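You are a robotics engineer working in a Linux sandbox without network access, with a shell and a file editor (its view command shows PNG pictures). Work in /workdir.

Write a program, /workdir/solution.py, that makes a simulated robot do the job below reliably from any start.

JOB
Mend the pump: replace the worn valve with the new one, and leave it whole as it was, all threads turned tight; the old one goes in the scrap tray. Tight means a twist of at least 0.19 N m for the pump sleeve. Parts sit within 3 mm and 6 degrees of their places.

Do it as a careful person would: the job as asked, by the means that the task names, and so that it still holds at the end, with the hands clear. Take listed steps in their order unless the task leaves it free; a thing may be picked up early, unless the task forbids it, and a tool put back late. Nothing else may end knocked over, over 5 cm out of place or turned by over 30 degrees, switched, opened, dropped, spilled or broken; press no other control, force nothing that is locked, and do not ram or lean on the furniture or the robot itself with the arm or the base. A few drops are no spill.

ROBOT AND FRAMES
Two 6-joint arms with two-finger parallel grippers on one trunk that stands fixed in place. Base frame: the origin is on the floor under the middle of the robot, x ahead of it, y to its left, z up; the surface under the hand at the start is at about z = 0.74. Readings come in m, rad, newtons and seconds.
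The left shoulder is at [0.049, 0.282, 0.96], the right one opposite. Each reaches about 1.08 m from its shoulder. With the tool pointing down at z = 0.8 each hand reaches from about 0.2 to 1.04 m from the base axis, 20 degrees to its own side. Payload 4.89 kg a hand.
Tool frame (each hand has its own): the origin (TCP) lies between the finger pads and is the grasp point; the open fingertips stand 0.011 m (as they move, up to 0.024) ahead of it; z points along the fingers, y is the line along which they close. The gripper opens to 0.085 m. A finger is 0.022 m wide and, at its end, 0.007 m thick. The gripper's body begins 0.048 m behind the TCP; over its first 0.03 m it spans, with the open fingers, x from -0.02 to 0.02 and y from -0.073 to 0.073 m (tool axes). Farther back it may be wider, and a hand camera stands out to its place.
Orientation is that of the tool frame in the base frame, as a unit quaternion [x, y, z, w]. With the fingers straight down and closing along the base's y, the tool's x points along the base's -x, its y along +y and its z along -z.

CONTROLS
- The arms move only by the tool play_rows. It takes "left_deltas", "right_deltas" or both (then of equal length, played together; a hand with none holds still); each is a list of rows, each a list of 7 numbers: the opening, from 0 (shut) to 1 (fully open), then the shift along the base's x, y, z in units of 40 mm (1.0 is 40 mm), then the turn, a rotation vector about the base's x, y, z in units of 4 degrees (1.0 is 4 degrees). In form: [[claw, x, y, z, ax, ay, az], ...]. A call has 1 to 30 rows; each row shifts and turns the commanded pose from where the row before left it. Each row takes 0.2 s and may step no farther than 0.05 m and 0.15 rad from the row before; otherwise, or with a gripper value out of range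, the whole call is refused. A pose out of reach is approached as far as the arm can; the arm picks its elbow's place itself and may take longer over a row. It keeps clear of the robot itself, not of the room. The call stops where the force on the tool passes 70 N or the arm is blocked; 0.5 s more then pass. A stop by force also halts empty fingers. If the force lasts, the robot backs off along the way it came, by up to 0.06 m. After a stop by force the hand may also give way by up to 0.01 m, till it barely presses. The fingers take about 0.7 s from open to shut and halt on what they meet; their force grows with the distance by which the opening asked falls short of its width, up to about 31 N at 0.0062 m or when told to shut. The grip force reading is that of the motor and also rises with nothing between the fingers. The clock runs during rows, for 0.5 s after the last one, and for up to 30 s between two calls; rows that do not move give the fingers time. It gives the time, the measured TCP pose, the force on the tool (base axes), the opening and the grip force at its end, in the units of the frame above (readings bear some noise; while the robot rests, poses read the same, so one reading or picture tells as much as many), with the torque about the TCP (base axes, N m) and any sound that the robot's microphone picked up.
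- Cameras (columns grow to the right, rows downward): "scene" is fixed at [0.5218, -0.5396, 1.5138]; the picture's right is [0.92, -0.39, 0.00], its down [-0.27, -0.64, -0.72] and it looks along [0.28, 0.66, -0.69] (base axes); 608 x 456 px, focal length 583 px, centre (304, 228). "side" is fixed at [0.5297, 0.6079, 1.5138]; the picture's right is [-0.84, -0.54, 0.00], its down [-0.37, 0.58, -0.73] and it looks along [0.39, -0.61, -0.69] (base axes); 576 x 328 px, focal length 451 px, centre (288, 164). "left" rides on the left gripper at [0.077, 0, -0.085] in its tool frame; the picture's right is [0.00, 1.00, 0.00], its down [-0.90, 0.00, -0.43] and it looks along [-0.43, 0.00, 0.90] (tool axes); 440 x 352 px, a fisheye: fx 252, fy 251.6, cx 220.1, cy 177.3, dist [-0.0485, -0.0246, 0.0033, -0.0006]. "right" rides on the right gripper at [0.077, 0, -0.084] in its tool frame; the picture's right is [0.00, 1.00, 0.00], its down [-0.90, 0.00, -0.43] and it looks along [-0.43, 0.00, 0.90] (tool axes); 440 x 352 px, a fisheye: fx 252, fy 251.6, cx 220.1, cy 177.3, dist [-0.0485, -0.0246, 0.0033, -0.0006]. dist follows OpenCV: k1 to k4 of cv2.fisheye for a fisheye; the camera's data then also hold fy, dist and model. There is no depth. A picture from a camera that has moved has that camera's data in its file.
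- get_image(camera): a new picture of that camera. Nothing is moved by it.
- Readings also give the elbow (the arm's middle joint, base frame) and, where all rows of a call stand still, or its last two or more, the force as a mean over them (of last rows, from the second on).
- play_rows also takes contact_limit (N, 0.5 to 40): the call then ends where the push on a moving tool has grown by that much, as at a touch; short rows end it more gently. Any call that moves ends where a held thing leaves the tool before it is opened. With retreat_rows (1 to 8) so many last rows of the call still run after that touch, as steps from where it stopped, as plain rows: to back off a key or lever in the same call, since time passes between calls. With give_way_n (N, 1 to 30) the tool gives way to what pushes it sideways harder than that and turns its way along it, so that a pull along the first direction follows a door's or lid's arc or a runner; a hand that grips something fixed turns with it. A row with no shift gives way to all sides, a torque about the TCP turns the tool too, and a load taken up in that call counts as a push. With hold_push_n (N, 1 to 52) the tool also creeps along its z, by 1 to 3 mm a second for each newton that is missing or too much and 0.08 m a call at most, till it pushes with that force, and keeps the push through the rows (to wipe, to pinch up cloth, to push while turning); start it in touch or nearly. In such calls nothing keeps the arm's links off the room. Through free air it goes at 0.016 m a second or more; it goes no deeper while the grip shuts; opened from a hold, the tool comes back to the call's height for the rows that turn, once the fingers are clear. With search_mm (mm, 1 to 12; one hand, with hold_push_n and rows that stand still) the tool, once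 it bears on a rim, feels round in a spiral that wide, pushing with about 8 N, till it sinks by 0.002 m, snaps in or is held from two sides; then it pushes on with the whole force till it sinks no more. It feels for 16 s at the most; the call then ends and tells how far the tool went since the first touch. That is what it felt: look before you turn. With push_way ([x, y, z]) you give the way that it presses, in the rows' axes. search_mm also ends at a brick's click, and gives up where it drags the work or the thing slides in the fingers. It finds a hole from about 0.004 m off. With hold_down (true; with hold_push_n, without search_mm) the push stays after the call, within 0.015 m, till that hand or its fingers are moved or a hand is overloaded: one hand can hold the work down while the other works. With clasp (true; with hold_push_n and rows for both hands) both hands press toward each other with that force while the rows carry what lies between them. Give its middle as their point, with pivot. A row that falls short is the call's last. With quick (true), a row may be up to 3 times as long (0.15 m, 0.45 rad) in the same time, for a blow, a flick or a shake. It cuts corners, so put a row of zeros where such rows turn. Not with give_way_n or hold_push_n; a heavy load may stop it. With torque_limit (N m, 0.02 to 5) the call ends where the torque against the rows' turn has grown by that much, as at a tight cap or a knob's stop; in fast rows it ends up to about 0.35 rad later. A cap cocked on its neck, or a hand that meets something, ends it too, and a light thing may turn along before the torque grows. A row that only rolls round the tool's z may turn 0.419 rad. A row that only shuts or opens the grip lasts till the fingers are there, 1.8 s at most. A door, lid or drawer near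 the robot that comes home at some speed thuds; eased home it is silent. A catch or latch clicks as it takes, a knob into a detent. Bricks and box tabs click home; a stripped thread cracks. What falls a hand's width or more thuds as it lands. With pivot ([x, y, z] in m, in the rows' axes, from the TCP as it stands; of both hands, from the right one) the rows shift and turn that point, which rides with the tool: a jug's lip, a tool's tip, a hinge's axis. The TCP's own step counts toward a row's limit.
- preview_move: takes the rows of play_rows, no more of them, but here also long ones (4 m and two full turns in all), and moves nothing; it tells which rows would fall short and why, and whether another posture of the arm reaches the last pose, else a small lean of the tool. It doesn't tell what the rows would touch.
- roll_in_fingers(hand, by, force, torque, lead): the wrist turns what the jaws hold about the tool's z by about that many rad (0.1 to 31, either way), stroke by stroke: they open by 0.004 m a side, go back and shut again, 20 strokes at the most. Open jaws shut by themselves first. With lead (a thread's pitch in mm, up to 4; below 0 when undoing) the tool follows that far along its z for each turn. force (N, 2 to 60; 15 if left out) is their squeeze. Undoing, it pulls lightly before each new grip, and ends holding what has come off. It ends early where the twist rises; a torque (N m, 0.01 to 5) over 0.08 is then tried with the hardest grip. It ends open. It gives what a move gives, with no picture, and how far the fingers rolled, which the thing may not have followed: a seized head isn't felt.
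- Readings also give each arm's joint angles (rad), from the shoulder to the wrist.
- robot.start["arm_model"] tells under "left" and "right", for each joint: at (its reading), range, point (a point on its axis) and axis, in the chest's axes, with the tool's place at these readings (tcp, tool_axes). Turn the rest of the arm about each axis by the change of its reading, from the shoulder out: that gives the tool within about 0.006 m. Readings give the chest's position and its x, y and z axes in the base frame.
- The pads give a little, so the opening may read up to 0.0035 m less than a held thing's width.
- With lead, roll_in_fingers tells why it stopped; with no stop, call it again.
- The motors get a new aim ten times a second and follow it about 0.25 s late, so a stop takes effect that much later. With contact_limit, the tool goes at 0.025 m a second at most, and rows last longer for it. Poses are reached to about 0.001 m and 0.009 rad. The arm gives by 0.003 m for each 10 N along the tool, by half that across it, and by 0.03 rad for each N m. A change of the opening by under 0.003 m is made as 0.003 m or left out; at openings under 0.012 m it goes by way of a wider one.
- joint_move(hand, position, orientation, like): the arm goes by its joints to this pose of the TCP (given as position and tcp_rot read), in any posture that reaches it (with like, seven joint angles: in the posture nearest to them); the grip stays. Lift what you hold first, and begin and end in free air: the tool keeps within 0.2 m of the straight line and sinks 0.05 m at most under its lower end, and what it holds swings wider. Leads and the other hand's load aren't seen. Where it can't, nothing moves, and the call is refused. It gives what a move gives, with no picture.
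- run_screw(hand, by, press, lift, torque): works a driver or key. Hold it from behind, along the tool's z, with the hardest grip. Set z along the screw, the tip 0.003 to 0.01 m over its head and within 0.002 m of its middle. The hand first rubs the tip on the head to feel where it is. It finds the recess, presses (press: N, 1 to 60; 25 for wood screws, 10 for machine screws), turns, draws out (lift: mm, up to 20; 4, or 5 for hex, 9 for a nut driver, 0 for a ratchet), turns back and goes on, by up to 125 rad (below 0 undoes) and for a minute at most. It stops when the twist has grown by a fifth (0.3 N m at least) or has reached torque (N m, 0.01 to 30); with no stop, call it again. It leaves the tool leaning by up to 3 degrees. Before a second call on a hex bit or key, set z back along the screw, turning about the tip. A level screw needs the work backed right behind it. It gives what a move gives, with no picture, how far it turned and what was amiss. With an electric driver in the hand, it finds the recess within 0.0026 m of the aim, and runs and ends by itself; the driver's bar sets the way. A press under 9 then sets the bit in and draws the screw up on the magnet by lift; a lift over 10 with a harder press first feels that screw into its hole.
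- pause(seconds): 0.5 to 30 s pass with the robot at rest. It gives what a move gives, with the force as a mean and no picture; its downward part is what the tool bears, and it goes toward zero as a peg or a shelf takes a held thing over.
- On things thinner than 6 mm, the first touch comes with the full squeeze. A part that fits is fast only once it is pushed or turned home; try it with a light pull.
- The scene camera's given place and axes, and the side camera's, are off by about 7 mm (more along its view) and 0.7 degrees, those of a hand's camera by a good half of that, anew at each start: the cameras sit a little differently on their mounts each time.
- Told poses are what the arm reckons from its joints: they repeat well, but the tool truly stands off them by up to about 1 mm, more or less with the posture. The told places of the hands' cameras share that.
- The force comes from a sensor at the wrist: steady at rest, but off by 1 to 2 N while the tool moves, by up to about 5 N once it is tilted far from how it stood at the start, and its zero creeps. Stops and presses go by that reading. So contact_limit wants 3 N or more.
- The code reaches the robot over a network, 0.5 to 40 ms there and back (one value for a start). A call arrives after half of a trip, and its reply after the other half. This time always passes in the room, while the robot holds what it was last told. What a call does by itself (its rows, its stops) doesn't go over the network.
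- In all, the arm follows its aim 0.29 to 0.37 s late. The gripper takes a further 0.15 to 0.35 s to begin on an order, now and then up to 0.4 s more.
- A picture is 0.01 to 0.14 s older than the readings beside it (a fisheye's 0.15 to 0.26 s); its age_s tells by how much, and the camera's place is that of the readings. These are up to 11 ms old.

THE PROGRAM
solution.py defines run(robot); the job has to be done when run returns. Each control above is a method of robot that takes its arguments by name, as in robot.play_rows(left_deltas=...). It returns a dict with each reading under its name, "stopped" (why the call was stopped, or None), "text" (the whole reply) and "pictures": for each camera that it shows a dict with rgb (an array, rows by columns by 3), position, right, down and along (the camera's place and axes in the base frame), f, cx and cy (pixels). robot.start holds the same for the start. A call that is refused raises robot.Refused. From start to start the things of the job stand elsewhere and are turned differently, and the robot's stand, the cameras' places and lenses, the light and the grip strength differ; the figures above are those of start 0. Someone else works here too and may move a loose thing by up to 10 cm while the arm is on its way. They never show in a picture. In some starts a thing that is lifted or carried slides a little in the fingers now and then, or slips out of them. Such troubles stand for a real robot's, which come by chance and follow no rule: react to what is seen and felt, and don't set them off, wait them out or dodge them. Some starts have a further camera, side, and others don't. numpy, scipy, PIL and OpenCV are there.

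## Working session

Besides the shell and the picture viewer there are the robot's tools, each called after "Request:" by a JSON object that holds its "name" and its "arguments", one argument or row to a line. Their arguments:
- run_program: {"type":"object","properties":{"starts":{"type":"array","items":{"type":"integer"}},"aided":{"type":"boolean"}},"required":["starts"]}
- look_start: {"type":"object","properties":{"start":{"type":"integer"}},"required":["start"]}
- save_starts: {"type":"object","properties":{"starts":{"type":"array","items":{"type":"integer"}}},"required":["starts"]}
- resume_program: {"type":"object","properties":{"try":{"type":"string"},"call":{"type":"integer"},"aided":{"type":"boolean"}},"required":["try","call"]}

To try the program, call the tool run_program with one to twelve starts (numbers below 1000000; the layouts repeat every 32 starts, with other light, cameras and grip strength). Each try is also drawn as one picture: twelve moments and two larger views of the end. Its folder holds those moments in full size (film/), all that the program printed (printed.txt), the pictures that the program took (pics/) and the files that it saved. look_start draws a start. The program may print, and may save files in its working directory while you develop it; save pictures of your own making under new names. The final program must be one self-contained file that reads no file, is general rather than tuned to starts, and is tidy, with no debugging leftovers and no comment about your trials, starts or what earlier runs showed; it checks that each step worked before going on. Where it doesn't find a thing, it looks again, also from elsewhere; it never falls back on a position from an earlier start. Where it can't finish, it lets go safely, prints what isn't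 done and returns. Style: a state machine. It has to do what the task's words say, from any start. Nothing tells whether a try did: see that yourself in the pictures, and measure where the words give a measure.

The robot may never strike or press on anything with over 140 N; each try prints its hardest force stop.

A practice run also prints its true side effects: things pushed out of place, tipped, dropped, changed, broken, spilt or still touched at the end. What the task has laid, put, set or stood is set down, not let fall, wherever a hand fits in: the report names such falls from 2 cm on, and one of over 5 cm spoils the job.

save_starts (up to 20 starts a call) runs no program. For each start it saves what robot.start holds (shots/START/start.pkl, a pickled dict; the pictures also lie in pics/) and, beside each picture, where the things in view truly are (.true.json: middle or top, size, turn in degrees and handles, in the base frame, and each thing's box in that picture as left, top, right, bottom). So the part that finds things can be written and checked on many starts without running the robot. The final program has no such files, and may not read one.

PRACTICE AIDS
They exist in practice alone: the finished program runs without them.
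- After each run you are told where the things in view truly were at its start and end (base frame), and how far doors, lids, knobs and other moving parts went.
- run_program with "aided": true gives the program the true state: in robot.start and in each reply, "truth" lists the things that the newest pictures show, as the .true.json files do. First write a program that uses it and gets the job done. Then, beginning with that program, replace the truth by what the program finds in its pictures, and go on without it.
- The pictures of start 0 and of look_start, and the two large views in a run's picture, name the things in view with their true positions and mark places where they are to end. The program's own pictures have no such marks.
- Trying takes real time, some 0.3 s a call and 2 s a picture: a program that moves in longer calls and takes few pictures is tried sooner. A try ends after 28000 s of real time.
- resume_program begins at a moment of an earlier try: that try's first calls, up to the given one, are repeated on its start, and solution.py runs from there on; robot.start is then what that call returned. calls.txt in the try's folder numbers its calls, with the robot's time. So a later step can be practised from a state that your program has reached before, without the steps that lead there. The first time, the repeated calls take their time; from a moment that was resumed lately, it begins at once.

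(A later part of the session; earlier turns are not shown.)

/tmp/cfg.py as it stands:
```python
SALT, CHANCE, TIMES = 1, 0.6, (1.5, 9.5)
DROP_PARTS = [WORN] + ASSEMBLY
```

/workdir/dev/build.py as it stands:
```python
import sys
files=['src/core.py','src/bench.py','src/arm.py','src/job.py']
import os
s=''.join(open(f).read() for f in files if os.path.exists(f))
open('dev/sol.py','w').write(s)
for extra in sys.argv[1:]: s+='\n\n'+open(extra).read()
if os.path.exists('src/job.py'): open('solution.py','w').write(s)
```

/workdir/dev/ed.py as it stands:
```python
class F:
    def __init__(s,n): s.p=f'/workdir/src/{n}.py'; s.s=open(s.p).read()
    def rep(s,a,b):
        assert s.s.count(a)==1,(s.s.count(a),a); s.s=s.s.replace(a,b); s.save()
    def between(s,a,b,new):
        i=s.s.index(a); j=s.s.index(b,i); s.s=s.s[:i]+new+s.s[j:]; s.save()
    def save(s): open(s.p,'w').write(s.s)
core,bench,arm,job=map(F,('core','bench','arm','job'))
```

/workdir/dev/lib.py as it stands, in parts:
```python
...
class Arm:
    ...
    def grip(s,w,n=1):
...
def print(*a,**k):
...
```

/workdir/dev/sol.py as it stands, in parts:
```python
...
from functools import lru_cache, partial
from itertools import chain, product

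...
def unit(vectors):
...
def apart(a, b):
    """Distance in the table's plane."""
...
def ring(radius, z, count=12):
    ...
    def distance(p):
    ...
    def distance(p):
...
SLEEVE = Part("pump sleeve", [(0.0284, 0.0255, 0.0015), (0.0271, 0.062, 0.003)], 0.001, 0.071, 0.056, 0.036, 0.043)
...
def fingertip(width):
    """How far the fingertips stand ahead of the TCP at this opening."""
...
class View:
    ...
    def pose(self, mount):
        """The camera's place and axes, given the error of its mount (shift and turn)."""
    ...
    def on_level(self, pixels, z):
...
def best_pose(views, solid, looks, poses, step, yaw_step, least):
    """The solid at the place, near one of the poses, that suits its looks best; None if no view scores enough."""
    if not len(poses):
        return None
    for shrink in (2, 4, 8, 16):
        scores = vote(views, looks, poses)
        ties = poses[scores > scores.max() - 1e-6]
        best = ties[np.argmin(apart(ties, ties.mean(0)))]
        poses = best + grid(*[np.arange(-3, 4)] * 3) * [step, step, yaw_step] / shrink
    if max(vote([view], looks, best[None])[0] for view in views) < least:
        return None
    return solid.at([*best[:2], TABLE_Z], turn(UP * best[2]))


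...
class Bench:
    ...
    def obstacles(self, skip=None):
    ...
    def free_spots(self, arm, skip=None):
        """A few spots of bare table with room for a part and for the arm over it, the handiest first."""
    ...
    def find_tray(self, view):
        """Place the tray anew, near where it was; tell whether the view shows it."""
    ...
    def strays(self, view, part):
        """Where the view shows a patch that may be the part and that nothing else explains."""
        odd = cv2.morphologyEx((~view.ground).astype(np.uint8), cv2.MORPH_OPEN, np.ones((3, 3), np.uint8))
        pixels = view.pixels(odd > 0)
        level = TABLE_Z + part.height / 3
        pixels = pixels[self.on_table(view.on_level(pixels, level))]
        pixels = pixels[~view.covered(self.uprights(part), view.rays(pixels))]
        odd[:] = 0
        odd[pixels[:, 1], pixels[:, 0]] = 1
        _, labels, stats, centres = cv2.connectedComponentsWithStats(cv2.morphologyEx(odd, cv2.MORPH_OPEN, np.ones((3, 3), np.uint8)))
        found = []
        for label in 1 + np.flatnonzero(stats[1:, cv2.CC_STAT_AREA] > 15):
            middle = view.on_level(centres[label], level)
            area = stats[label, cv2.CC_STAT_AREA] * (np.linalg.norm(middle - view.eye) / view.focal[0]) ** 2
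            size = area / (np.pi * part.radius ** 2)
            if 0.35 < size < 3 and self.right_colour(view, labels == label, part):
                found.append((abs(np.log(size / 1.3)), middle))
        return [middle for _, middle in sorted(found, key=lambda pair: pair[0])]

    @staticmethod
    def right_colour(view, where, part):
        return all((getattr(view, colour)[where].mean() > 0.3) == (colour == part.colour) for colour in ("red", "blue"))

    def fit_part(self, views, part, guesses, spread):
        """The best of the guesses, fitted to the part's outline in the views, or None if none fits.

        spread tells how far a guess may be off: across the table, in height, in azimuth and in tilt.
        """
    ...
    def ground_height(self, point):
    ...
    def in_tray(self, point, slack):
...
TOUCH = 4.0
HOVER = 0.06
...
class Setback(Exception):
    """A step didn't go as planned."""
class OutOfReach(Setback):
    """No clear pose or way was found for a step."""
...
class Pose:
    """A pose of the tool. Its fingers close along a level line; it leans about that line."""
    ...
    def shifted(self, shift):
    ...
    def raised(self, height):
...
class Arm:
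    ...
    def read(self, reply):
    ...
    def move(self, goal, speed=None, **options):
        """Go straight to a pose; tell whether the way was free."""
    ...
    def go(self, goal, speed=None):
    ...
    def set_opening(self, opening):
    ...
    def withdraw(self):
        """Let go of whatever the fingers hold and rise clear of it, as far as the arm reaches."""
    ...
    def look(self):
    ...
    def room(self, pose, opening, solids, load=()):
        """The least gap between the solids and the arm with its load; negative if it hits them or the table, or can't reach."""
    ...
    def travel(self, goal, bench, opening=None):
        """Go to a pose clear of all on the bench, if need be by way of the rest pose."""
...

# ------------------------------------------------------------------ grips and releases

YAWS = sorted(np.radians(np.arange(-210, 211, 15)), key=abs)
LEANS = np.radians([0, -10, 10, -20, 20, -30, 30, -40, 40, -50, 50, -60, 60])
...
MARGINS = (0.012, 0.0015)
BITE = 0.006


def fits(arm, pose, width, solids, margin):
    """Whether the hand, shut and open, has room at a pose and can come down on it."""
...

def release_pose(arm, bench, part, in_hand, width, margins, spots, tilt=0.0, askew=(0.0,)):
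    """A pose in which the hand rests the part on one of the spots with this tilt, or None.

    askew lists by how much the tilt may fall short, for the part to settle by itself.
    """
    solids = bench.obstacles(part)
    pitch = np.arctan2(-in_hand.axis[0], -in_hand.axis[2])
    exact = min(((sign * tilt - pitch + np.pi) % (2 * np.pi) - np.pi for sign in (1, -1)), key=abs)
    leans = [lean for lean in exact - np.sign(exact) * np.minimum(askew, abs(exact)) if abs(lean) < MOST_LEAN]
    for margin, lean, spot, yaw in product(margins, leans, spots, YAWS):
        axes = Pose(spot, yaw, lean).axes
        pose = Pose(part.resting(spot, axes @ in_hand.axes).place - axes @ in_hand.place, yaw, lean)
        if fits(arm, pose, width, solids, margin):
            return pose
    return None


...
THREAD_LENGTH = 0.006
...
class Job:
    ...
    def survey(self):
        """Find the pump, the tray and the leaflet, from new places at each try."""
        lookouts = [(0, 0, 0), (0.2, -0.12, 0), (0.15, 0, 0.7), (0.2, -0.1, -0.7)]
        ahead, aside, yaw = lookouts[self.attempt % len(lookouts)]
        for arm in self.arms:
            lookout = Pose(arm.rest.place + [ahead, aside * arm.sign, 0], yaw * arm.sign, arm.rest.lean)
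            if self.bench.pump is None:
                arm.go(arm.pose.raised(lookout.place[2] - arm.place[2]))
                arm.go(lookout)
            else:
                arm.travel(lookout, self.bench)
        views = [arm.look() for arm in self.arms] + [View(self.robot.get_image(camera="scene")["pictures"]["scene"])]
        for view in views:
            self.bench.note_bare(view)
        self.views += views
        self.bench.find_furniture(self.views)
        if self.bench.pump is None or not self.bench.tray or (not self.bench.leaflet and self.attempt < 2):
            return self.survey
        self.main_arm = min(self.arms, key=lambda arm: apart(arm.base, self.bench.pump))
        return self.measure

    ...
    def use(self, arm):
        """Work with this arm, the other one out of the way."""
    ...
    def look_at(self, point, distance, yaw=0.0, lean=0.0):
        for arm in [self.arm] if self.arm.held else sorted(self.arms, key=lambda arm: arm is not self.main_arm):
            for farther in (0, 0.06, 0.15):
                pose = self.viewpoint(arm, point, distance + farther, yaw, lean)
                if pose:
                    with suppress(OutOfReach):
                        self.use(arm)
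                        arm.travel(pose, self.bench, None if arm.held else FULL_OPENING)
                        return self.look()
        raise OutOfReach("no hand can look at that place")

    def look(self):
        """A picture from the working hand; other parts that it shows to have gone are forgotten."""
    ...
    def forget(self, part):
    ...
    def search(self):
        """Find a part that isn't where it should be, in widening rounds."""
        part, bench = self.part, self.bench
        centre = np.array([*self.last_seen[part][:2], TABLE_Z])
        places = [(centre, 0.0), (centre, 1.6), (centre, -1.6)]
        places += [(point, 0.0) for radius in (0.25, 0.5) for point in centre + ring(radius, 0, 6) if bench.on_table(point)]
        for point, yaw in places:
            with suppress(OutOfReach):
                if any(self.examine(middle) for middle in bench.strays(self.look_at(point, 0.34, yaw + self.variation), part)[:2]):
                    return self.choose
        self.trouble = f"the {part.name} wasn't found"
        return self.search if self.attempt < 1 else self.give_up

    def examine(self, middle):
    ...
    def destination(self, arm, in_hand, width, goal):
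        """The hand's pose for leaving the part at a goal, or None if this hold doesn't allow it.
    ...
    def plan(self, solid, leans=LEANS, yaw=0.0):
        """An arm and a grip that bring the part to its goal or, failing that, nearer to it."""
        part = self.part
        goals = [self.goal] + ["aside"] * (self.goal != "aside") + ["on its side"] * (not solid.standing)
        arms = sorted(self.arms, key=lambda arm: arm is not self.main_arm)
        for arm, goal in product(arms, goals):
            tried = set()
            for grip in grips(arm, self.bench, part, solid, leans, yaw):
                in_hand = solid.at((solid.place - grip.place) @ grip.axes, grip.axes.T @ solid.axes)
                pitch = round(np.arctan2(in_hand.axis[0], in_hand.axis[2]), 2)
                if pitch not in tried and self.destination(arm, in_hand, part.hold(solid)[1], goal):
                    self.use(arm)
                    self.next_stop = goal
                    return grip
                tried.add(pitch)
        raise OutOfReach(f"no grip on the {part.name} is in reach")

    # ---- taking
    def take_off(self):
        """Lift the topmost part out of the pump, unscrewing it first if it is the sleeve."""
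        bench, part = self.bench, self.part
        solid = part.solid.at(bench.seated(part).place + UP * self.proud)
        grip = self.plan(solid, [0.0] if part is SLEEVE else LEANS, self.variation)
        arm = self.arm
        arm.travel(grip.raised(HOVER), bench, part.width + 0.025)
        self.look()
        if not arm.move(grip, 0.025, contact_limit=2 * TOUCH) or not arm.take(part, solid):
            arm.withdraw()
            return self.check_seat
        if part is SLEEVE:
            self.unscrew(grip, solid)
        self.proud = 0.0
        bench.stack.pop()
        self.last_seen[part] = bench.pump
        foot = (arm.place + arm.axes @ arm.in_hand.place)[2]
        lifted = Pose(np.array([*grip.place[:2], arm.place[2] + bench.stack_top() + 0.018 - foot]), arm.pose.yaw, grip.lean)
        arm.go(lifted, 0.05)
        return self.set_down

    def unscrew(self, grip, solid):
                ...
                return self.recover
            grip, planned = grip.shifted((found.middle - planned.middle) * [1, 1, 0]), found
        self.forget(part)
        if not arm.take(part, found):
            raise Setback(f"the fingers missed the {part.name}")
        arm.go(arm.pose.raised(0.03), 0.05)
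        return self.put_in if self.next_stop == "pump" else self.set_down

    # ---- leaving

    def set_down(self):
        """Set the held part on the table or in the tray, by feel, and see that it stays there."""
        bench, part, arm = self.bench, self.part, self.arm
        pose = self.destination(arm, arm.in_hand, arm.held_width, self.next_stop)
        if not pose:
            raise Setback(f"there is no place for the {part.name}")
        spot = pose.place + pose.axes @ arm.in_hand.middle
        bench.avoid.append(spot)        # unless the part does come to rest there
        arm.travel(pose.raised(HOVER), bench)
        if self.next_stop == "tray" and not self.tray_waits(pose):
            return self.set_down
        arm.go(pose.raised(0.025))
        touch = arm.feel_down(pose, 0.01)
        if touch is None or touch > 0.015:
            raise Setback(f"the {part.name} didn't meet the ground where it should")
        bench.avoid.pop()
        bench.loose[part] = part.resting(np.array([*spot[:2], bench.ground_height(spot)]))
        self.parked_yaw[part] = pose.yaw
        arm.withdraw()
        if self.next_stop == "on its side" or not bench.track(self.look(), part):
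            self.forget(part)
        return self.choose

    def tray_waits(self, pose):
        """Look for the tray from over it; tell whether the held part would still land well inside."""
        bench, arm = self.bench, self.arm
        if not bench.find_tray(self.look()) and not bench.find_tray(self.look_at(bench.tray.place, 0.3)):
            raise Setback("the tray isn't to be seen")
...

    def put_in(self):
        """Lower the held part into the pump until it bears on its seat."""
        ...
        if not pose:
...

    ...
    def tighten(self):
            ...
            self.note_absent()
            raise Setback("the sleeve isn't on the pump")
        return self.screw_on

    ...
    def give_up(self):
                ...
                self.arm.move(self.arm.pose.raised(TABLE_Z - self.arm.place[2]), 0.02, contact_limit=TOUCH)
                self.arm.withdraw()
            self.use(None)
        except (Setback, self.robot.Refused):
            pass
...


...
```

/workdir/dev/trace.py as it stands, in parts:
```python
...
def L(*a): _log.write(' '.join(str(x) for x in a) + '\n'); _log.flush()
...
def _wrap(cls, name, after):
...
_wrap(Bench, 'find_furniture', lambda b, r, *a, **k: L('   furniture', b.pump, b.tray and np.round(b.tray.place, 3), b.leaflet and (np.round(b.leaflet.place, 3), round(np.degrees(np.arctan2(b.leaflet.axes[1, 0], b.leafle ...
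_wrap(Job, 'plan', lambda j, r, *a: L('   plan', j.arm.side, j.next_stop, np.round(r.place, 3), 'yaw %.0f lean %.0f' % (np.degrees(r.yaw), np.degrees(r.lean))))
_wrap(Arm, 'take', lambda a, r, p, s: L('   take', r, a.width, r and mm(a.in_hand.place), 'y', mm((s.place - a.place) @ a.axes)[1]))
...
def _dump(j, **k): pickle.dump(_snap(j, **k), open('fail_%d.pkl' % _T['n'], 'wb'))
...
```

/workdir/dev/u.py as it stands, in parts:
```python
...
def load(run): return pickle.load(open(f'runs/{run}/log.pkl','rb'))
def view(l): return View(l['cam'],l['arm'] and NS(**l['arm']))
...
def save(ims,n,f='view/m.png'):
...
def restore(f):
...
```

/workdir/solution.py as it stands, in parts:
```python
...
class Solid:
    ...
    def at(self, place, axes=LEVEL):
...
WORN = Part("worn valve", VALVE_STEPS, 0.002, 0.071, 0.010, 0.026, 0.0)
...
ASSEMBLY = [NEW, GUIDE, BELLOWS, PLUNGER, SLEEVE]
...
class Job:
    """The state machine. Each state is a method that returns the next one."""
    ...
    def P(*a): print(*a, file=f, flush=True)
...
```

```bash
cd /workdir && cat > /tmp/e.py <<'E'
exec(open('dev/ed.py').read())
bench.between('''        found = []
        for label in''','''    @staticmethod''','''        found = []
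        for label in 1 + np.flatnonzero(stats[1:, cv2.CC_STAT_AREA] > 15):
            patch, middle = labels == label, view.on_level(centres[label], level)
            size = patch.sum() * (np.linalg.norm(middle - view.eye) / view.focal[0]) ** 2 / (np.pi * part.radius ** 2)
            around = cv2.dilate(patch.astype(np.uint8), np.ones((9, 9), np.uint8)) > patch
            apartness = (view.ground & ~view.hidden)[around].mean()
            if 0.35 < size < 3 and apartness > 0.3 and self.right_colour(view, patch, part):
                found.append((abs(np.log(size / 1.3)) - 3 * apartness, middle))
        return [middle for _, middle in sorted(found, key=lambda pair: pair[0])]

''')
bench.s=bench.s.replace('apartness','isolation'); bench.save()
arm.rep('''def release_pose(''','''def strokes(arm, bench, part):
    """The first and last poses of strokes with which the shut fingers can push a loose part toward free room."""
    solid, solids, spots = bench.loose[part], bench.obstacles(part), bench.free_spots(arm, part) or [bench.pump]
    hull = solid.place + part.hull @ solid.axes.T
    ways = sorted(ring(1, 0), key=lambda way: apart(spots, solid.middle + PUSH * way).min())
    for way in ways:
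        if all(other.distance(hull + share * PUSH * way).min() > 0 for other in solids for share in (0.4, 0.7, 1)):
            behind = solid.middle + way * (((hull - solid.middle) @ way).min() - 0.016)
            tips = np.array([*behind[:2], bench.ground_height(solid.middle) + 0.009])
            for lean, yaw in product(LEANS, YAWS):
                first = Pose(tips - Pose(tips, yaw, lean).axes[:, 2] * fingertip(0), yaw, lean)
                last = first.shifted(PUSH * way)
                if arm.room(first, 0, solids + [solid]) > 0 and all(fits(arm, pose, 0, solids, MARGINS[-1]) for pose in (first, last)):
                    yield first, last


def release_pose(''')
arm.rep('BITE = 0.006\n','BITE, PUSH = 0.006, 0.06\n')
arm.rep('# ------------------------------------------------------------------ grips and releases','# ------------------------------------------------------------------ grips, pushes and releases')
job.rep('''        self.main_arm = min(self.arms, key=lambda arm: apart(arm.base, self.bench.pump))
''','''        self.arms.sort(key=lambda arm: apart(arm.base, self.bench.pump))
        self.main_arm = self.arms[0]
''')
job.rep('sorted(self.arms, key=lambda arm: arm is not self.main_arm):\n            for farther','self.arms:\n            for farther')
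job.rep('''        arms = sorted(self.arms, key=lambda arm: arm is not self.main_arm)
        for arm, goal in product(arms, goals):''','''        for arm, goal in product(self.arms, goals):''')
job.rep('''"""An arm and a grip that bring the part to its goal or, failing that, nearer to it."""''','''"""Choose an arm and a grip that bring the part to its goal or, failing that, nearer to it; None if there is none."""''')
job.rep('''        raise OutOfReach(f"no grip on the {part.name} is in reach")
''','''        return None
''')
job.rep('''LEANS, self.variation)
        arm = self.arm''','''LEANS, self.variation)
        if not grip:
            raise OutOfReach(f"no grip on the {part.name} is in reach")
        arm = self.arm''')
job.rep('''        if part is SLEEVE:
            self.unscrew(grip, solid)''','''        if part is SLEEVE and not (self.proud and arm.move(arm.pose.raised(THREAD_LENGTH), 0.01, contact_limit=2 * TOUCH)):
            self.unscrew(grip, solid)''')
job.rep('unscrewing it first if it is the sleeve.','unscrewing it first if it is the sleeve on its thread.')
job.rep(''' + self.variation)
        arm = self.arm
        arm.travel(grip.raised(HOVER), bench, part.hold''',''' + self.variation)
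        if not grip:
            return self.nudge
        arm = self.arm
        arm.travel(grip.raised(HOVER), bench, part.hold''')
job.rep('''    # ---- leaving
''','''    def nudge(self):
        """Push a part that can't be gripped where it is toward free room."""
        bench, part = self.bench, self.part
        arm, first, last = next(((arm, *stroke) for arm in self.arms for stroke in strokes(arm, bench, part)), (None,) * 3)
        if not arm:
            self.forget(part)
            raise OutOfReach(f"the {part.name} is out of reach")
        self.use(arm)
        arm.travel(first.raised(HOVER), bench, 0.0)
        arm.set_opening(0)
        self.forget(part)
        if arm.move(first, 0.025, contact_limit=TOUCH):
            arm.move(last, 0.02, contact_limit=2 * TOUCH)
        arm.go(arm.pose.raised(HOVER), 0.05)
        return self.choose

    # ---- leaving
''')
job.rep('''        pose = self.destination(arm, arm.in_hand, arm.held_width, self.next_stop)
        if not pose:
            raise Setback(f"there is no place for the {part.name}")
''','''        for self.next_stop in (self.next_stop, "aside", "on its side"):
            if pose := self.destination(arm, arm.in_hand, arm.held_width, self.next_stop):
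                break
        else:
            raise Setback(f"there is no place for the {part.name}")
''')
job.rep('''            raise Setback("the sleeve isn't on the pump")
''','''            self.arm.withdraw()
            return self.choose
''')
E
python3 /tmp/e.py && python3 - <<'E'
s=open('/workdir/dev/trace.py').read()
s=s.replace("_wrap(Job, 'plan', lambda j, r, *a: L('   plan',","_wrap(Job, 'plan', lambda j, r, *a: (L('   !! no grip'), _dump(j)) if not r else L('   plan',")
open('/workdir/dev/trace.py','w').write(s)
E
python3 dev/build.py dev/trace.py /tmp/cfg.py dev/drop.py; cat > /tmp/a.py <<'E'
exec(open('dev/u.py').read())
for r in ('025_start149','025_start160','025_start163','026_start165','026_start166','026_start170','026_start173'):
    f=sorted(glob.glob(f'runs/{r}/fail_*.pkl'))[-1]; j,d=restore(f); b=j.bench
    if j.part not in b.loose: continue
    s=b.loose[j.part]
    for a in j.arms:
        t=time.time(); st=next(strokes(a,b,j.part),None)
        print(r,j.part.name,s.middle,round(np.degrees(s.azimuth)),a.side,st and (st[0].place,(st[1].place-st[0].place)/.06,np.degrees([st[0].yaw,st[0].lean])),round(time.time()-t,1))
E
python3 /tmp/a.py
```

```text
025_start149 pump plunger [0.91 0.52 0.76] 166 left (array([0.89, 0.55, 0.77]), array([ 0.5 , -0.87,  0.  ]), array([105., -10.])) 0.5
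025_start149 pump plunger [0.91 0.52 0.76] 166 right None 0.4
025_start163 worn valve [0.76 0.06 0.75] 109 left (array([0.78, 0.02, 0.77]), array([-0.5 ,  0.87,  0.  ]), array([15.,  0.])) 0.0
025_start163 worn valve [0.76 0.06 0.75] 109 right (array([0.78, 0.02, 0.77]), array([-0.5 ,  0.87,  0.  ]), array([15.,  0.])) 0.0
026_start165 worn valve [0.81 0.19 0.75] 58 left (array([0.81, 0.16, 0.77]), array([0., 1., 0.]), array([0., 0.])) 0.2
026_start165 worn valve [0.81 0.19 0.75] 58 right (array([0.8 , 0.22, 0.77]), array([ 0., -1.,  0.]), array([ 30., -20.])) 0.1
026_start166 pump bellows [0.56 0.66 0.76] -23 left None 2.5
026_start166 pump bellows [0.56 0.66 0.76] -23 right None 0.4
026_start170 pump bellows [0.92 0.26 0.76] 23 left (array([0.96, 0.26, 0.77]), array([-1.,  0.,  0.]), array([  0., -10.])) 0.4
026_start170 pump bellows [0.92 0.26 0.76] 23 right None 0.2
026_start173 pump bellows [0.62 0.13 0.76] -144 left (array([0.59, 0.1 , 0.77]), array([0.5 , 0.87, 0.  ]), array([-30., -10.])) 0.3
026_start173 pump bellows [0.62 0.13 0.76] -144 right (array([0.65, 0.16, 0.77]), array([-0.87, -0.5 ,  0.  ]), array([-60., -10.])) 0.1
```

```bash
cd /workdir && cat > dev/resume.py <<'E'
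# usage: resume.py RUN snapshot(fail_N.pkl | log index) [stop]; builds a solution.py that goes on from there
import sys,pickle,base64,zlib,subprocess
run,which=sys.argv[1:3]
L=pickle.load(open(f'runs/{run}/log.pkl','rb'))
if which.startswith('fail'): d=pickle.load(open(f'runs/{run}/{which}','rb')); n=int(which[5:-4])
else: d=L[int(which)]['snap']; n=L[int(which)]['n']
d['mounts']={('left' if l['arm']['place'][1]>-9 and l['cam'] and l.get('side','')=='' else ''):0 for l in L if l['arm']}
main=min(d['arms'],key=lambda a:((a['base']-d['pump'])[:2]**2).sum())['side']
d['mount']=next(l['arm']['mount'] for l in L if l['arm'] and l['arm']['mount'].any()); d['main']=main
st=pickle.load(open('shots/0/start.pkl','rb')); d['start']={k:st[k] for k in ('arm_model','chest position')}
open('/tmp/res.py','w').write('''
import base64, zlib
_S = pickle.loads(zlib.decompress(base64.b64decode(%r)))
_STOP = %r
_init = Job.__init__
def _init2(j, robot):
    robot.start = {**robot.pause(seconds=0.5), **_S['start']}
    _init(j, robot); d = _S; b = j.bench; P = {p.name: p for p in [WORN] + ASSEMBLY}
    b.pump = d['pump']; b.seen_bare = d['bare']; b.stack = [P[n] for n in d['stack']]; b.loose = {P[n]: P[n].solid.at(*s) for n, s in d['loose'].items()}
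    for n, s in d['furn'].items(): setattr(b, n, s and globals()[n.upper()].at(*s))
    for a, e in zip(j.arms, sorted(d['arms'], key=lambda e: e['side'])): a.base = e['base']; a.opening = a.width
    j.arms.sort(key=lambda a: a.side != d['main']); j.arm = j.main_arm = j.arms[0]; j.arm.mount = d['mount']
    j.last_seen = {p: b.pump for p in P.values()}
    j.sound = 0 if WORN in b.stack else len(b.stack)
    j.survey = j.choose; _T['dumped'] = True
Job.__init__ = _init2
if _STOP:
    _ch = Job.choose
    def choose(j):
        s = _ch(j)
        if j.part.name != _S['part'] and s.__name__ != 'search': L('RECOVERED', _T.get(_S['part'])); return None
        return s
    Job.choose = choose
''' % (base64.b64encode(zlib.compress(pickle.dumps(d))).decode(), len(sys.argv)>3))
subprocess.run(['python3','dev/build.py','dev/trace.py','/tmp/res.py']); print('resume at call',n)
E
ls runs/026_start165/fail* runs/026_start170/fail* runs/026_start173/fail* | awk -F/ '!s[$2]++'; python3 dev/resume.py 026_start165 $(basename $(ls runs/026_start165/fail* | head -1)) stop
```

```text
runs/026_start165/fail_230.pkl
runs/026_start170/fail_106.pkl
runs/026_start173/fail_101.pkl
resume at call 230
```

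Request:
{"name": "resume_program", "arguments": {
  "try": "026_start165",
  "call": 230,
  "aided": true
}}

```text
start 165: the program ran to its end; ended at 758 s after 123 calls; force stops 0; side effects: none; picture: runs/029_start165/film.png
truly, at the start (base frame, m): new valve middle [0.834, 0.038, 0.757], turned -4.0 degrees; pump plunger middle [0.89, 0.15, 0.875], turned -90.0 degrees; pump sleeve middle [0.89, 0.15, 0.842], turned -90.0 degrees; scrap tray top [0.861, -0.089, 0.744], turned -80.0 degrees
truly, at the end (base frame, m): new valve middle [0.834, 0.038, 0.757], turned -4.0 degrees; valve guide middle [0.73, 0.0, 0.754], turned -90.0 degrees; pump bellows middle [0.851, 0.311, 0.763], turned -90.0 degrees; pump plunger middle [0.75, 0.22, 0.757], turned -77.0 degrees; pump sleeve middle [0.75, 0.109, 0.771], turned 108.0 degrees; worn valve middle [0.779, -0.102, 0.749], turned -88.0 degrees; scrap tray top [0.862, -0.089, 0.744], turned -80.0 degrees
Stopped, because the step 'set_down' kept failing. Not done: the worn valve isn't in the tray; the new valve isn't in the pump; the valve guide isn't in the pump; the pump bellows isn't in the pump; the pump plunger isn't in the pump; the pump sleeve isn't in the pump; the sleeve isn't proven tight.
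```

```bash
cd /workdir && cut -c1-170 runs/029_start165/log.txt | head -50; python3 dev/resume.py 026_start170 fail_106.pkl stop
```

```text
== pick_up worn valve tray t=404 call 1
   !! no grip
== nudge worn valve tray t=404 call 1
== search worn valve None t=414 call 5
   identify True 2 [0.799 0.239 0.751] at [0.7989, 0.2408, 0.7509] tilt 106 az 92 err [-0.1, -2.2, 1.9] truetilt 104
== pick_up worn valve tray t=426 call 14
   plan left tray [0.798 0.256 0.767] yaw -88 lean -20
   track True at [0.7988, 0.2421, 0.7509] tilt 106 az 93 err [-0.2, -0.9, 1.9] truetilt 104
   track True at [0.7986, 0.2427, 0.7509] tilt 106 az 93 err [-0.4, -0.3, 1.9] truetilt 104
   take True 0.0101 [-24.5, 0.0, 21.4] y 0.2
== set_down worn valve tray t=439 call 23
   tray False [ 0.863 -0.094  0.74 ] [0.861, -0.089, 0.751]
   tray True [ 0.86  -0.091  0.74 ] [0.861, -0.089, 0.751]
== set_down worn valve tray t=467 call 34
   tray False [ 0.86  -0.091  0.74 ] [0.861, -0.089, 0.751]
   tray True [ 0.86  -0.091  0.74 ] [0.861, -0.089, 0.751]
== set_down worn valve tray t=506 call 46
   tray False [ 0.86  -0.091  0.74 ] [0.861, -0.089, 0.751]
   tray True [ 0.86  -0.091  0.74 ] [0.861, -0.089, 0.751]
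== set_down worn valve tray t=546 call 58
   tray False [ 0.86  -0.091  0.74 ] [0.861, -0.089, 0.751]
   tray True [ 0.858 -0.091  0.74 ] [0.861, -0.089, 0.751]
== set_down worn valve tray t=585 call 70
   tray False [ 0.858 -0.091  0.74 ] [0.861, -0.089, 0.751]
   tray True [ 0.86  -0.091  0.74 ] [0.861, -0.089, 0.751]
== set_down worn valve tray t=624 call 82
   tray False [ 0.86  -0.091  0.74 ] [0.861, -0.089, 0.751]
   tray True [ 0.86  -0.091  0.74 ] [0.861, -0.089, 0.751]
== set_down worn valve tray t=664 call 94
   tray False [ 0.86  -0.091  0.74 ] [0.861, -0.089, 0.751]
   tray True [ 0.862 -0.086  0.74 ] [0.861, -0.089, 0.751]
== set_down worn valve tray t=704 call 106
   tray False [ 0.862 -0.086  0.74 ] [0.861, -0.089, 0.751]
   tray True [ 0.857 -0.089  0.74 ] [0.861, -0.089, 0.751]
== give_up worn valve tray t=744 call 118
END t=758 calls 123 real 270
resume at call 106
```

Request:
{"name": "resume_program", "arguments": {
  "try": "026_start170",
  "call": 106,
  "aided": true
}}

```text
start 170: the program ran to its end; ended at 396 s after 106 calls; force stops 0; side effects: none; picture: runs/030_start170/film.png
truly, at the start (base frame, m): new valve middle [0.799, -0.006, 0.757], turned 128.0 degrees; pump plunger middle [0.89, 0.15, 0.875], turned -90.0 degrees; pump sleeve middle [0.89, 0.15, 0.842], turned -90.0 degrees; scrap tray top [0.93, -0.158, 0.744], turned -83.0 degrees
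truly, at the end (base frame, m): new valve middle [0.799, -0.006, 0.757], turned 128.0 degrees; valve guide middle [0.89, 0.15, 0.829], turned -90.0 degrees; pump bellows middle [0.861, 0.253, 0.758], turned -83.0 degrees; pump plunger middle [0.775, 0.27, 0.757], turned -90.0 degrees; pump sleeve middle [0.75, 0.149, 0.771], turned -91.0 degrees; scrap tray top [0.93, -0.158, 0.744], turned -83.0 degrees
Stopped, because the step 'pick_up' kept failing. Not done: the worn valve isn't in the tray; the new valve isn't in the pump; the pump bellows isn't in the pump; the pump plunger isn't in the pump; the pump sleeve isn't in the pump; the sleeve isn't proven tight.
```

```bash
cd /workdir && grep -v "^== \(pick\|search\)" runs/030_start170/log.txt | cut -c1-150 | head -30; cat > /tmp/a.py <<'E'
exec(open('dev/u.py').read())
L=load('030_start170'); ims=[]
for i in (0,3,6,9):
    ims.append(view(L[i]).rgb.clip(0,255).astype(np.uint8)[40:300,60:380])
save(ims,4)
E
python3 /tmp/a.py
```

```text
   !! no grip
== nudge pump bellows aside t=210 call 1
   identify True 2 [0.863 0.254 0.755] at [0.8615, 0.2542, 0.7607] tilt 87 az -173 err [1.5, 1.2, 2.7] truetilt 90
   !! no grip
== nudge pump bellows aside t=231 call 14
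   identify True 5 [0.864 0.253 0.755] at [0.8615, 0.254, 0.7608] tilt 88 az -173 err [1.5, 1.0, 2.8] truetilt 90
   !! no grip
== nudge pump bellows aside t=253 call 27
   identify True 8 [0.863 0.255 0.755] at [0.8618, 0.254, 0.7606] tilt 95 az -175 err [1.8, 1.0, 2.6] truetilt 90
   !! no grip
== nudge pump bellows aside t=274 call 40
   identify True 11 [0.862 0.255 0.755] at [0.8606, 0.2543, 0.762] tilt 90 az -173 err [0.6, 1.3, 4.0] truetilt 90
   !! no grip
== nudge pump bellows aside t=295 call 53
   identify True 14 [0.862 0.257 0.755] at [0.8603, 0.2538, 0.7613] tilt 85 az 6 err [-0.7, 0.8, 3.3] truetilt 90
   !! no grip
== nudge pump bellows aside t=318 call 66
   identify True 17 [0.859 0.255 0.755] at [0.8615, 0.2544, 0.7615] tilt 90 az -172 err [0.5, 1.4, 3.5] truetilt 90
   !! no grip
== nudge pump bellows aside t=342 call 79
   identify True 20 [0.859 0.256 0.755] at [0.8605, 0.2537, 0.7619] tilt 90 az 7 err [-0.5, 0.7, 3.9] truetilt 90
   !! no grip
== nudge pump bellows aside t=365 call 92
   identify True 23 [0.859 0.254 0.755] at [0.8603, 0.2544, 0.7616] tilt 89 az 7 err [-0.7, 1.4, 3.6] truetilt 90
== give_up pump bellows aside t=391 call 105
END t=396 calls 106 real 89
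```

View /workdir/view/m.png

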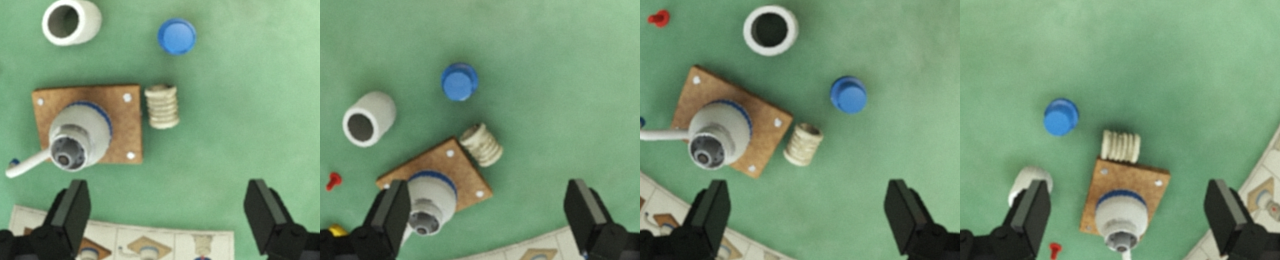

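```bash
cd /workdir && cat > /tmp/a.py <<'E'
exec(open('dev/u.py').read())
for f in sorted(glob.glob(f'runs/030_start170/fail_*.pkl'),key=lambda f:int(f.split('_')[-1][:-4]))[:4]:
    j,d=restore(f); b=j.bench
    s=b.loose[j.part]
    st=next(strokes(j.main_arm,b,j.part),None)
    print(f,s.middle*1000,round(np.degrees(s.azimuth)),st and (st[0].place*1000,(st[1].place-st[0].place)/.06,np.degrees([st[0].yaw,st[0].lean])))
print(b.plate.place*1000, b.plate.axes[:,0])
E
python3 /tmp/a.py; grep -c stop: runs/030_start170/log.txt
```

```text
runs/030_start170/fail_1.pkl [915.34 255.16 760.04] 23 (array([955.64, 255.16, 772.64]), array([-1.,  0.,  0.]), array([  0., -10.]))
runs/030_start170/fail_14.pkl [861.5  254.2  760.71] -173 (array([823.1 , 232.03, 773.  ]), array([0.87, 0.5 , 0.  ]), array([0., 0.]))
runs/030_start170/fail_27.pkl [861.52 254.01 760.85] -173 (array([822.99, 231.77, 773.  ]), array([0.87, 0.5 , 0.  ]), array([0., 0.]))
runs/030_start170/fail_40.pkl [861.76 253.96 760.61] -175 (array([823.08, 231.63, 773.  ]), array([0.87, 0.5 , 0.  ]), array([0., 0.]))
[890.69 151.77 740.  ] [ 1. -0.  0.]
0
```

```bash
cd /workdir && cat > /tmp/e.py <<'E'
exec(open('dev/ed.py').read())
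arm.between('def strokes(','def release_pose(','''def strokes(arm, bench, part):
    """For each way in which the shut fingers can push a loose part, the best first, the stroke's first and last pose."""
    solid, solids, spots = bench.loose[part], bench.obstacles(part), bench.free_spots(arm, part) or [bench.pump]
    hull = solid.place + part.hull @ solid.axes.T

    def cost(way):
        goal = solid.middle + PUSH * way
        return apart(spots, goal).min() - 3 * min([0.08] + [other.distance(goal) for other in solids])

    for way in sorted(ring(1, 0), key=cost):
        if any(other.distance(hull + share * PUSH * way).min() < 0 for other in solids for share in (0.4, 0.7, 1)):
            continue
        behind = solid.middle + way * (((hull - solid.middle) @ way).min() - 0.016)
        tips = np.array([*behind[:2], bench.ground_height(solid.middle) + 0.009])
        for lean, yaw in product(LEANS, YAWS):
            first = Pose(tips - Pose(tips, yaw, lean).axes[:, 2] * fingertip(0), yaw, lean)
            poses = [first.shifted(share * PUSH * way) for share in np.linspace(0, 1, 7)]
            if arm.room(first, 0, [solid]) > 0 and all(fits(arm, pose, 0, solids, 0.004) for pose in poses):
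                yield first, poses[-1]
                break


''')
job.rep('''        arm, first, last = next(((arm, *stroke) for arm in self.arms for stroke in strokes(arm, bench, part)), (None,) * 3)
        if not arm:
            self.forget(part)
            raise OutOfReach(f"the {part.name} is out of reach")
''','''        choices = list(islice(((arm, *stroke) for arm in self.arms for stroke in strokes(arm, bench, part)), 3))
        if not choices:
            self.forget(part)
            raise OutOfReach(f"the {part.name} is out of reach")
        arm, first, last = choices[self.attempt % len(choices)]
''')
core.rep('import chain, product','import chain, islice, product')
job.between('''        if not bench.find_tray(self.look()) and not''','''    def put_in(''','''        if not bench.find_tray(self.look()):
            if not bench.find_tray(self.look_at(bench.tray.place, 0.3)):
                raise Setback("the tray isn't to be seen")
            arm.travel(pose.raised(HOVER), bench)
        return bench.in_tray(pose.place + pose.axes @ arm.in_hand.middle, 0.02)

''')
E
python3 /tmp/e.py; python3 dev/build.py; cat > /tmp/a.py <<'E'
exec(open('dev/u.py').read())
for r in ('025_start149','025_start163','026_start165','026_start166','026_start170','030_start170','026_start173'):
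    f=sorted(glob.glob(f'runs/{r}/fail_*.pkl'))[-1]; j,d=restore(f); b=j.bench
    if j.part not in b.loose: continue
    s=b.loose[j.part]; t=time.time()
    print(r,j.part.name,s.middle,round(np.degrees(s.azimuth)),[(np.round((st[1].place-st[0].place)[:2]/.06,1).tolist(),np.degrees([st[0].yaw,st[0].lean]).round().tolist()) for st in islice(strokes(j.main_arm,b,j.part),3)],round(time.time()-t,1))
E
python3 /tmp/a.py;  python3 dev/resume.py 026_start170 fail_106.pkl stop
```

```text
025_start149 pump plunger [0.91 0.52 0.76] 166 [([0.5, -0.9], [45.0, -20.0]), ([-1.0, 0.0], [75.0, -10.0]), ([0.9, -0.5], [60.0, -10.0])] 0.7
025_start163 worn valve [0.76 0.06 0.75] 109 [([0.5, -0.9], [30.0, 0.0]), ([-0.5, 0.9], [30.0, 0.0])] 1.2
026_start165 worn valve [0.81 0.19 0.75] 58 [([0.0, 1.0], [0.0, 0.0]), ([0.0, -1.0], [0.0, 0.0])] 0.4
026_start166 pump bellows [0.56 0.66 0.76] -23 [] 3.7
026_start170 pump bellows [0.92 0.26 0.76] 23 [([-1.0, 0.0], [0.0, -10.0]), ([1.0, 0.0], [0.0, 0.0])] 1.0
030_start170 pump bellows [0.86 0.25 0.76] 7 [([1.0, 0.0], [0.0, 0.0])] 1.1
026_start173 pump bellows [0.62 0.13 0.76] -144 [([0.5, 0.9], [-30.0, -10.0]), ([-0.9, -0.5], [-60.0, -10.0])] 1.2
resume at call 106
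```

Request:
{"name": "resume_program", "arguments": {
  "try": "026_start170",
  "call": 106,
  "aided": true
}}

```text
start 170: the program ran to its end; ended at 395 s after 100 calls; force stops 0; side effects: none; picture: runs/031_start170/film.png
truly, at the start (base frame, m): new valve middle [0.799, -0.006, 0.757], turned 128.0 degrees; pump plunger middle [0.89, 0.15, 0.875], turned -90.0 degrees; pump sleeve middle [0.89, 0.15, 0.842], turned -90.0 degrees; scrap tray top [0.93, -0.158, 0.744], turned -83.0 degrees
truly, at the end (base frame, m): new valve middle [0.799, -0.006, 0.757], turned 128.0 degrees; valve guide middle [0.89, 0.15, 0.829], turned -90.0 degrees; pump bellows middle [0.707, 0.04, 0.763], turned 116.0 degrees; pump plunger middle [0.775, 0.27, 0.757], turned -90.0 degrees; pump sleeve middle [0.75, 0.149, 0.771], turned -91.0 degrees; worn valve middle [0.89, 0.15, 0.828], turned -90.0 degrees; scrap tray top [0.93, -0.158, 0.744], turned -83.0 degrees; scrap tray middle [0.93, -0.158, 0.751], turned -83.0 degrees
```

```bash
cd /workdir && grep -v "^== \(pick\|search\)" runs/031_start170/log.txt | cut -c1-150 | head -30
```

```text
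   !! no grip
== nudge pump bellows aside t=210 call 1
   identify True 2 [0.863 0.254 0.755] at [0.8615, 0.2543, 0.7602] tilt 87 az -172 err [1.5, 1.3, 2.2] truetilt 90
   !! no grip
== nudge pump bellows aside t=233 call 14
   identify True 5 [0.917 0.253 0.755] at [0.9155, 0.2539, 0.7611] tilt 86 az -179 err [0.5, 0.9, 3.1] truetilt 90
   !! no grip
== nudge pump bellows aside t=257 call 27
   identify True 8 [0.863 0.255 0.755] at [0.859, 0.2538, 0.7607] tilt 88 az -1 err [-1.0, 0.8, 2.7] truetilt 90
   !! no grip
== nudge pump bellows aside t=284 call 40
   identify True 11 [0.915 0.255 0.755] at [0.9147, 0.2544, 0.7608] tilt 86 az 179 err [0.7, 1.4, 2.8] truetilt 90
   !! no grip
== nudge pump bellows aside t=309 call 53
   identify True 14 [0.861 0.256 0.755] at [0.86, 0.2538, 0.7606] tilt 92 az 179 err [1.0, 0.8, 2.6] truetilt 90
   !! no grip
== nudge pump bellows aside t=336 call 66
   identify True 17 [0.912 0.255 0.755] at [0.9135, 0.2545, 0.7624] tilt 85 az 179 err [0.5, 1.5, 4.4] truetilt 90
   plan left aside [0.908 0.255 0.779] yaw -1 lean -10
   track True at [0.9131, 0.254, 0.7624] tilt 85 az -179 err [0.1, 1.0, 4.4] truetilt 90
   track True at [0.9118, 0.2541, 0.7624] tilt 85 az 179 err [-1.2, 1.1, 4.4] truetilt 90
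   take True 0.0367 [-23.8, -0.0, 25.1] y -0.4
== set_down pump bellows aside t=377 call 88
   feel 3.4 off [-0.6, -0.4] F [-0.8, -2.0, 1.2] w 0.0367 yaw -105 lean 66 [0.71, 0.052, 0.767]
   track True at [0.7067, 0.0415, 0.763] tilt 0 az 180 err [-0.3, 1.5, -0.0] truetilt 180
RECOVERED {'name': 'pump bellows', 'centre': [0.707, 0.04, 0.763], 'size': [0.038, 0.038, 0.046], 'yaw': 116.0, 'tilt': 180, 'foot_top_z': [0.74, 0.78
END t=395 calls 100 real 98
```

```bash
cd /workdir && cat > /tmp/e.py <<'E'
exec(open('dev/ed.py').read())
arm.between('def strokes(','def release_pose(','''def strokes(arm, bench, part):
    """The first and last poses of strokes in which the shut fingers can push a loose part toward free room, the best first."""
    solid, solids, spots = bench.loose[part], bench.obstacles(part), bench.free_spots(arm, part) or [bench.pump]
    hull, shares = solid.place + part.hull @ solid.axes.T, np.linspace(0, 1, 11)

    def cost(shift):
        goal = solid.middle + shift
        return apart(spots, goal).min() - 5 * min([0.08] + [other.distance(goal) for other in solids])

    for shift in sorted(np.vstack([ring(length, 0, 16) for length in (0.05, 0.09, 0.13)]), key=cost):
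        if any(other.distance(hull + share * shift).min() < 0 for other in solids for share in shares[3:]):
            continue
        behind = solid.middle + unit(shift) * (((hull - solid.middle) @ unit(shift)).min() - 0.016)
        tips = np.array([*behind[:2], bench.ground_height(solid.middle) + 0.009])
        for lean, yaw in product(LEANS, YAWS):
            first = Pose(tips - Pose(tips, yaw, lean).axes[:, 2] * fingertip(0), yaw, lean)
            if arm.room(first, 0, [solid]) > 0 and all(fits(arm, first.shifted(share * shift), 0, solids, 0.004) for share in shares):
                yield first, first.shifted(shift)
                break


''')
arm.rep('BITE, PUSH = 0.006, 0.06\n','BITE = 0.006\n')
E
python3 /tmp/e.py; python3 dev/build.py; sed -i 's|np.round((st\[1\].place-st\[0\].place)\[:2\]/.06,1)|np.round((st[1].place-st[0].place)[:2]*100)|' /tmp/a.py; python3 /tmp/a.py;  python3 dev/resume.py 026_start170 fail_106.pkl stop
```

```text
025_start149 pump plunger [0.91 0.52 0.76] 166 [([-12.0, -5.0], [90.0, -10.0]), ([-8.0, -3.0], [90.0, -10.0]), ([2.0, -5.0], [30.0, -40.0])] 1.6
025_start163 worn valve [0.76 0.06 0.75] 109 [([4.0, -4.0], [45.0, 0.0]), ([2.0, -5.0], [15.0, 0.0]), ([-4.0, 4.0], [30.0, 0.0])] 1.0
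026_start165 worn valve [0.81 0.19 0.75] 58 [([0.0, 9.0], [0.0, 0.0]), ([0.0, 13.0], [0.0, 0.0]), ([0.0, 5.0], [0.0, 0.0])] 0.6
026_start166 pump bellows [0.56 0.66 0.76] -23 [] 9.9
026_start170 pump bellows [0.92 0.26 0.76] 23 [([8.0, 3.0], [105.0, 50.0]), ([9.0, 0.0], [0.0, -10.0]), ([5.0, 2.0], [105.0, 50.0])] 3.3
030_start170 pump bellows [0.86 0.25 0.76] 7 [([12.0, 5.0], [-60.0, 0.0]), ([8.0, 3.0], [-60.0, 0.0]), ([5.0, 2.0], [-60.0, 0.0])] 2.7
026_start173 pump bellows [0.62 0.13 0.76] -144 [([5.0, 12.0], [-15.0, -40.0]), ([3.0, 8.0], [-15.0, -40.0]), ([6.0, 6.0], [-45.0, -10.0])] 3.3
resume at call 106
```

Request:
{"name": "resume_program", "arguments": {
  "try": "026_start170",
  "call": 106,
  "aided": true
}}

```text
start 170: the program ran to its end; ended at 302 s after 51 calls; force stops 0; side effects: none; picture: runs/032_start170/film.png
truly, at the start (base frame, m): new valve middle [0.799, -0.006, 0.757], turned 128.0 degrees; pump plunger middle [0.89, 0.15, 0.875], turned -90.0 degrees; pump sleeve middle [0.89, 0.15, 0.842], turned -90.0 degrees; scrap tray top [0.93, -0.158, 0.744], turned -83.0 degrees
truly, at the end (base frame, m): new valve middle [0.799, -0.006, 0.757], turned 128.0 degrees; valve guide middle [0.89, 0.15, 0.829], turned -90.0 degrees; pump bellows middle [0.85, 0.329, 0.763], turned -45.0 degrees; pump plunger middle [0.775, 0.27, 0.757], turned -90.0 degrees; pump sleeve middle [0.75, 0.149, 0.771], turned -91.0 degrees; worn valve middle [0.89, 0.15, 0.828], turned -90.0 degrees; scrap tray top [0.93, -0.158, 0.744], turned -83.0 degrees; pump leaflet middle [1.173, 0.164, 0.873], turned -97.0 degrees
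```

```bash
cd /workdir && grep -c nudge runs/032_start170/log.txt; sed -i 's/^SALT, CHANCE, TIMES = .*/SALT, CHANCE, TIMES = 2, 0.7, (1.5, 9.0)/' /tmp/cfg.py; python3 dev/build.py dev/trace.py /tmp/cfg.py dev/drop.py; cat > dev/ds.sh <<'E'
#!/bin/bash
# drop statistics of a batch
cd /workdir
for d in runs/$1_*; do echo "$(basename $d) drops $(grep -c DROP $d/log.txt) held $(grep -c STILL $d/log.txt) nudges $(grep -c '== nudge' $d/log.txt) idF $(grep -c 'identify False' $d/log.txt) $(grep END $d/log.txt) | $(tail -1 $d/printed.txt | cut -c1-70)"; done
E
chmod +x dev/ds.sh
```

```text
2
```

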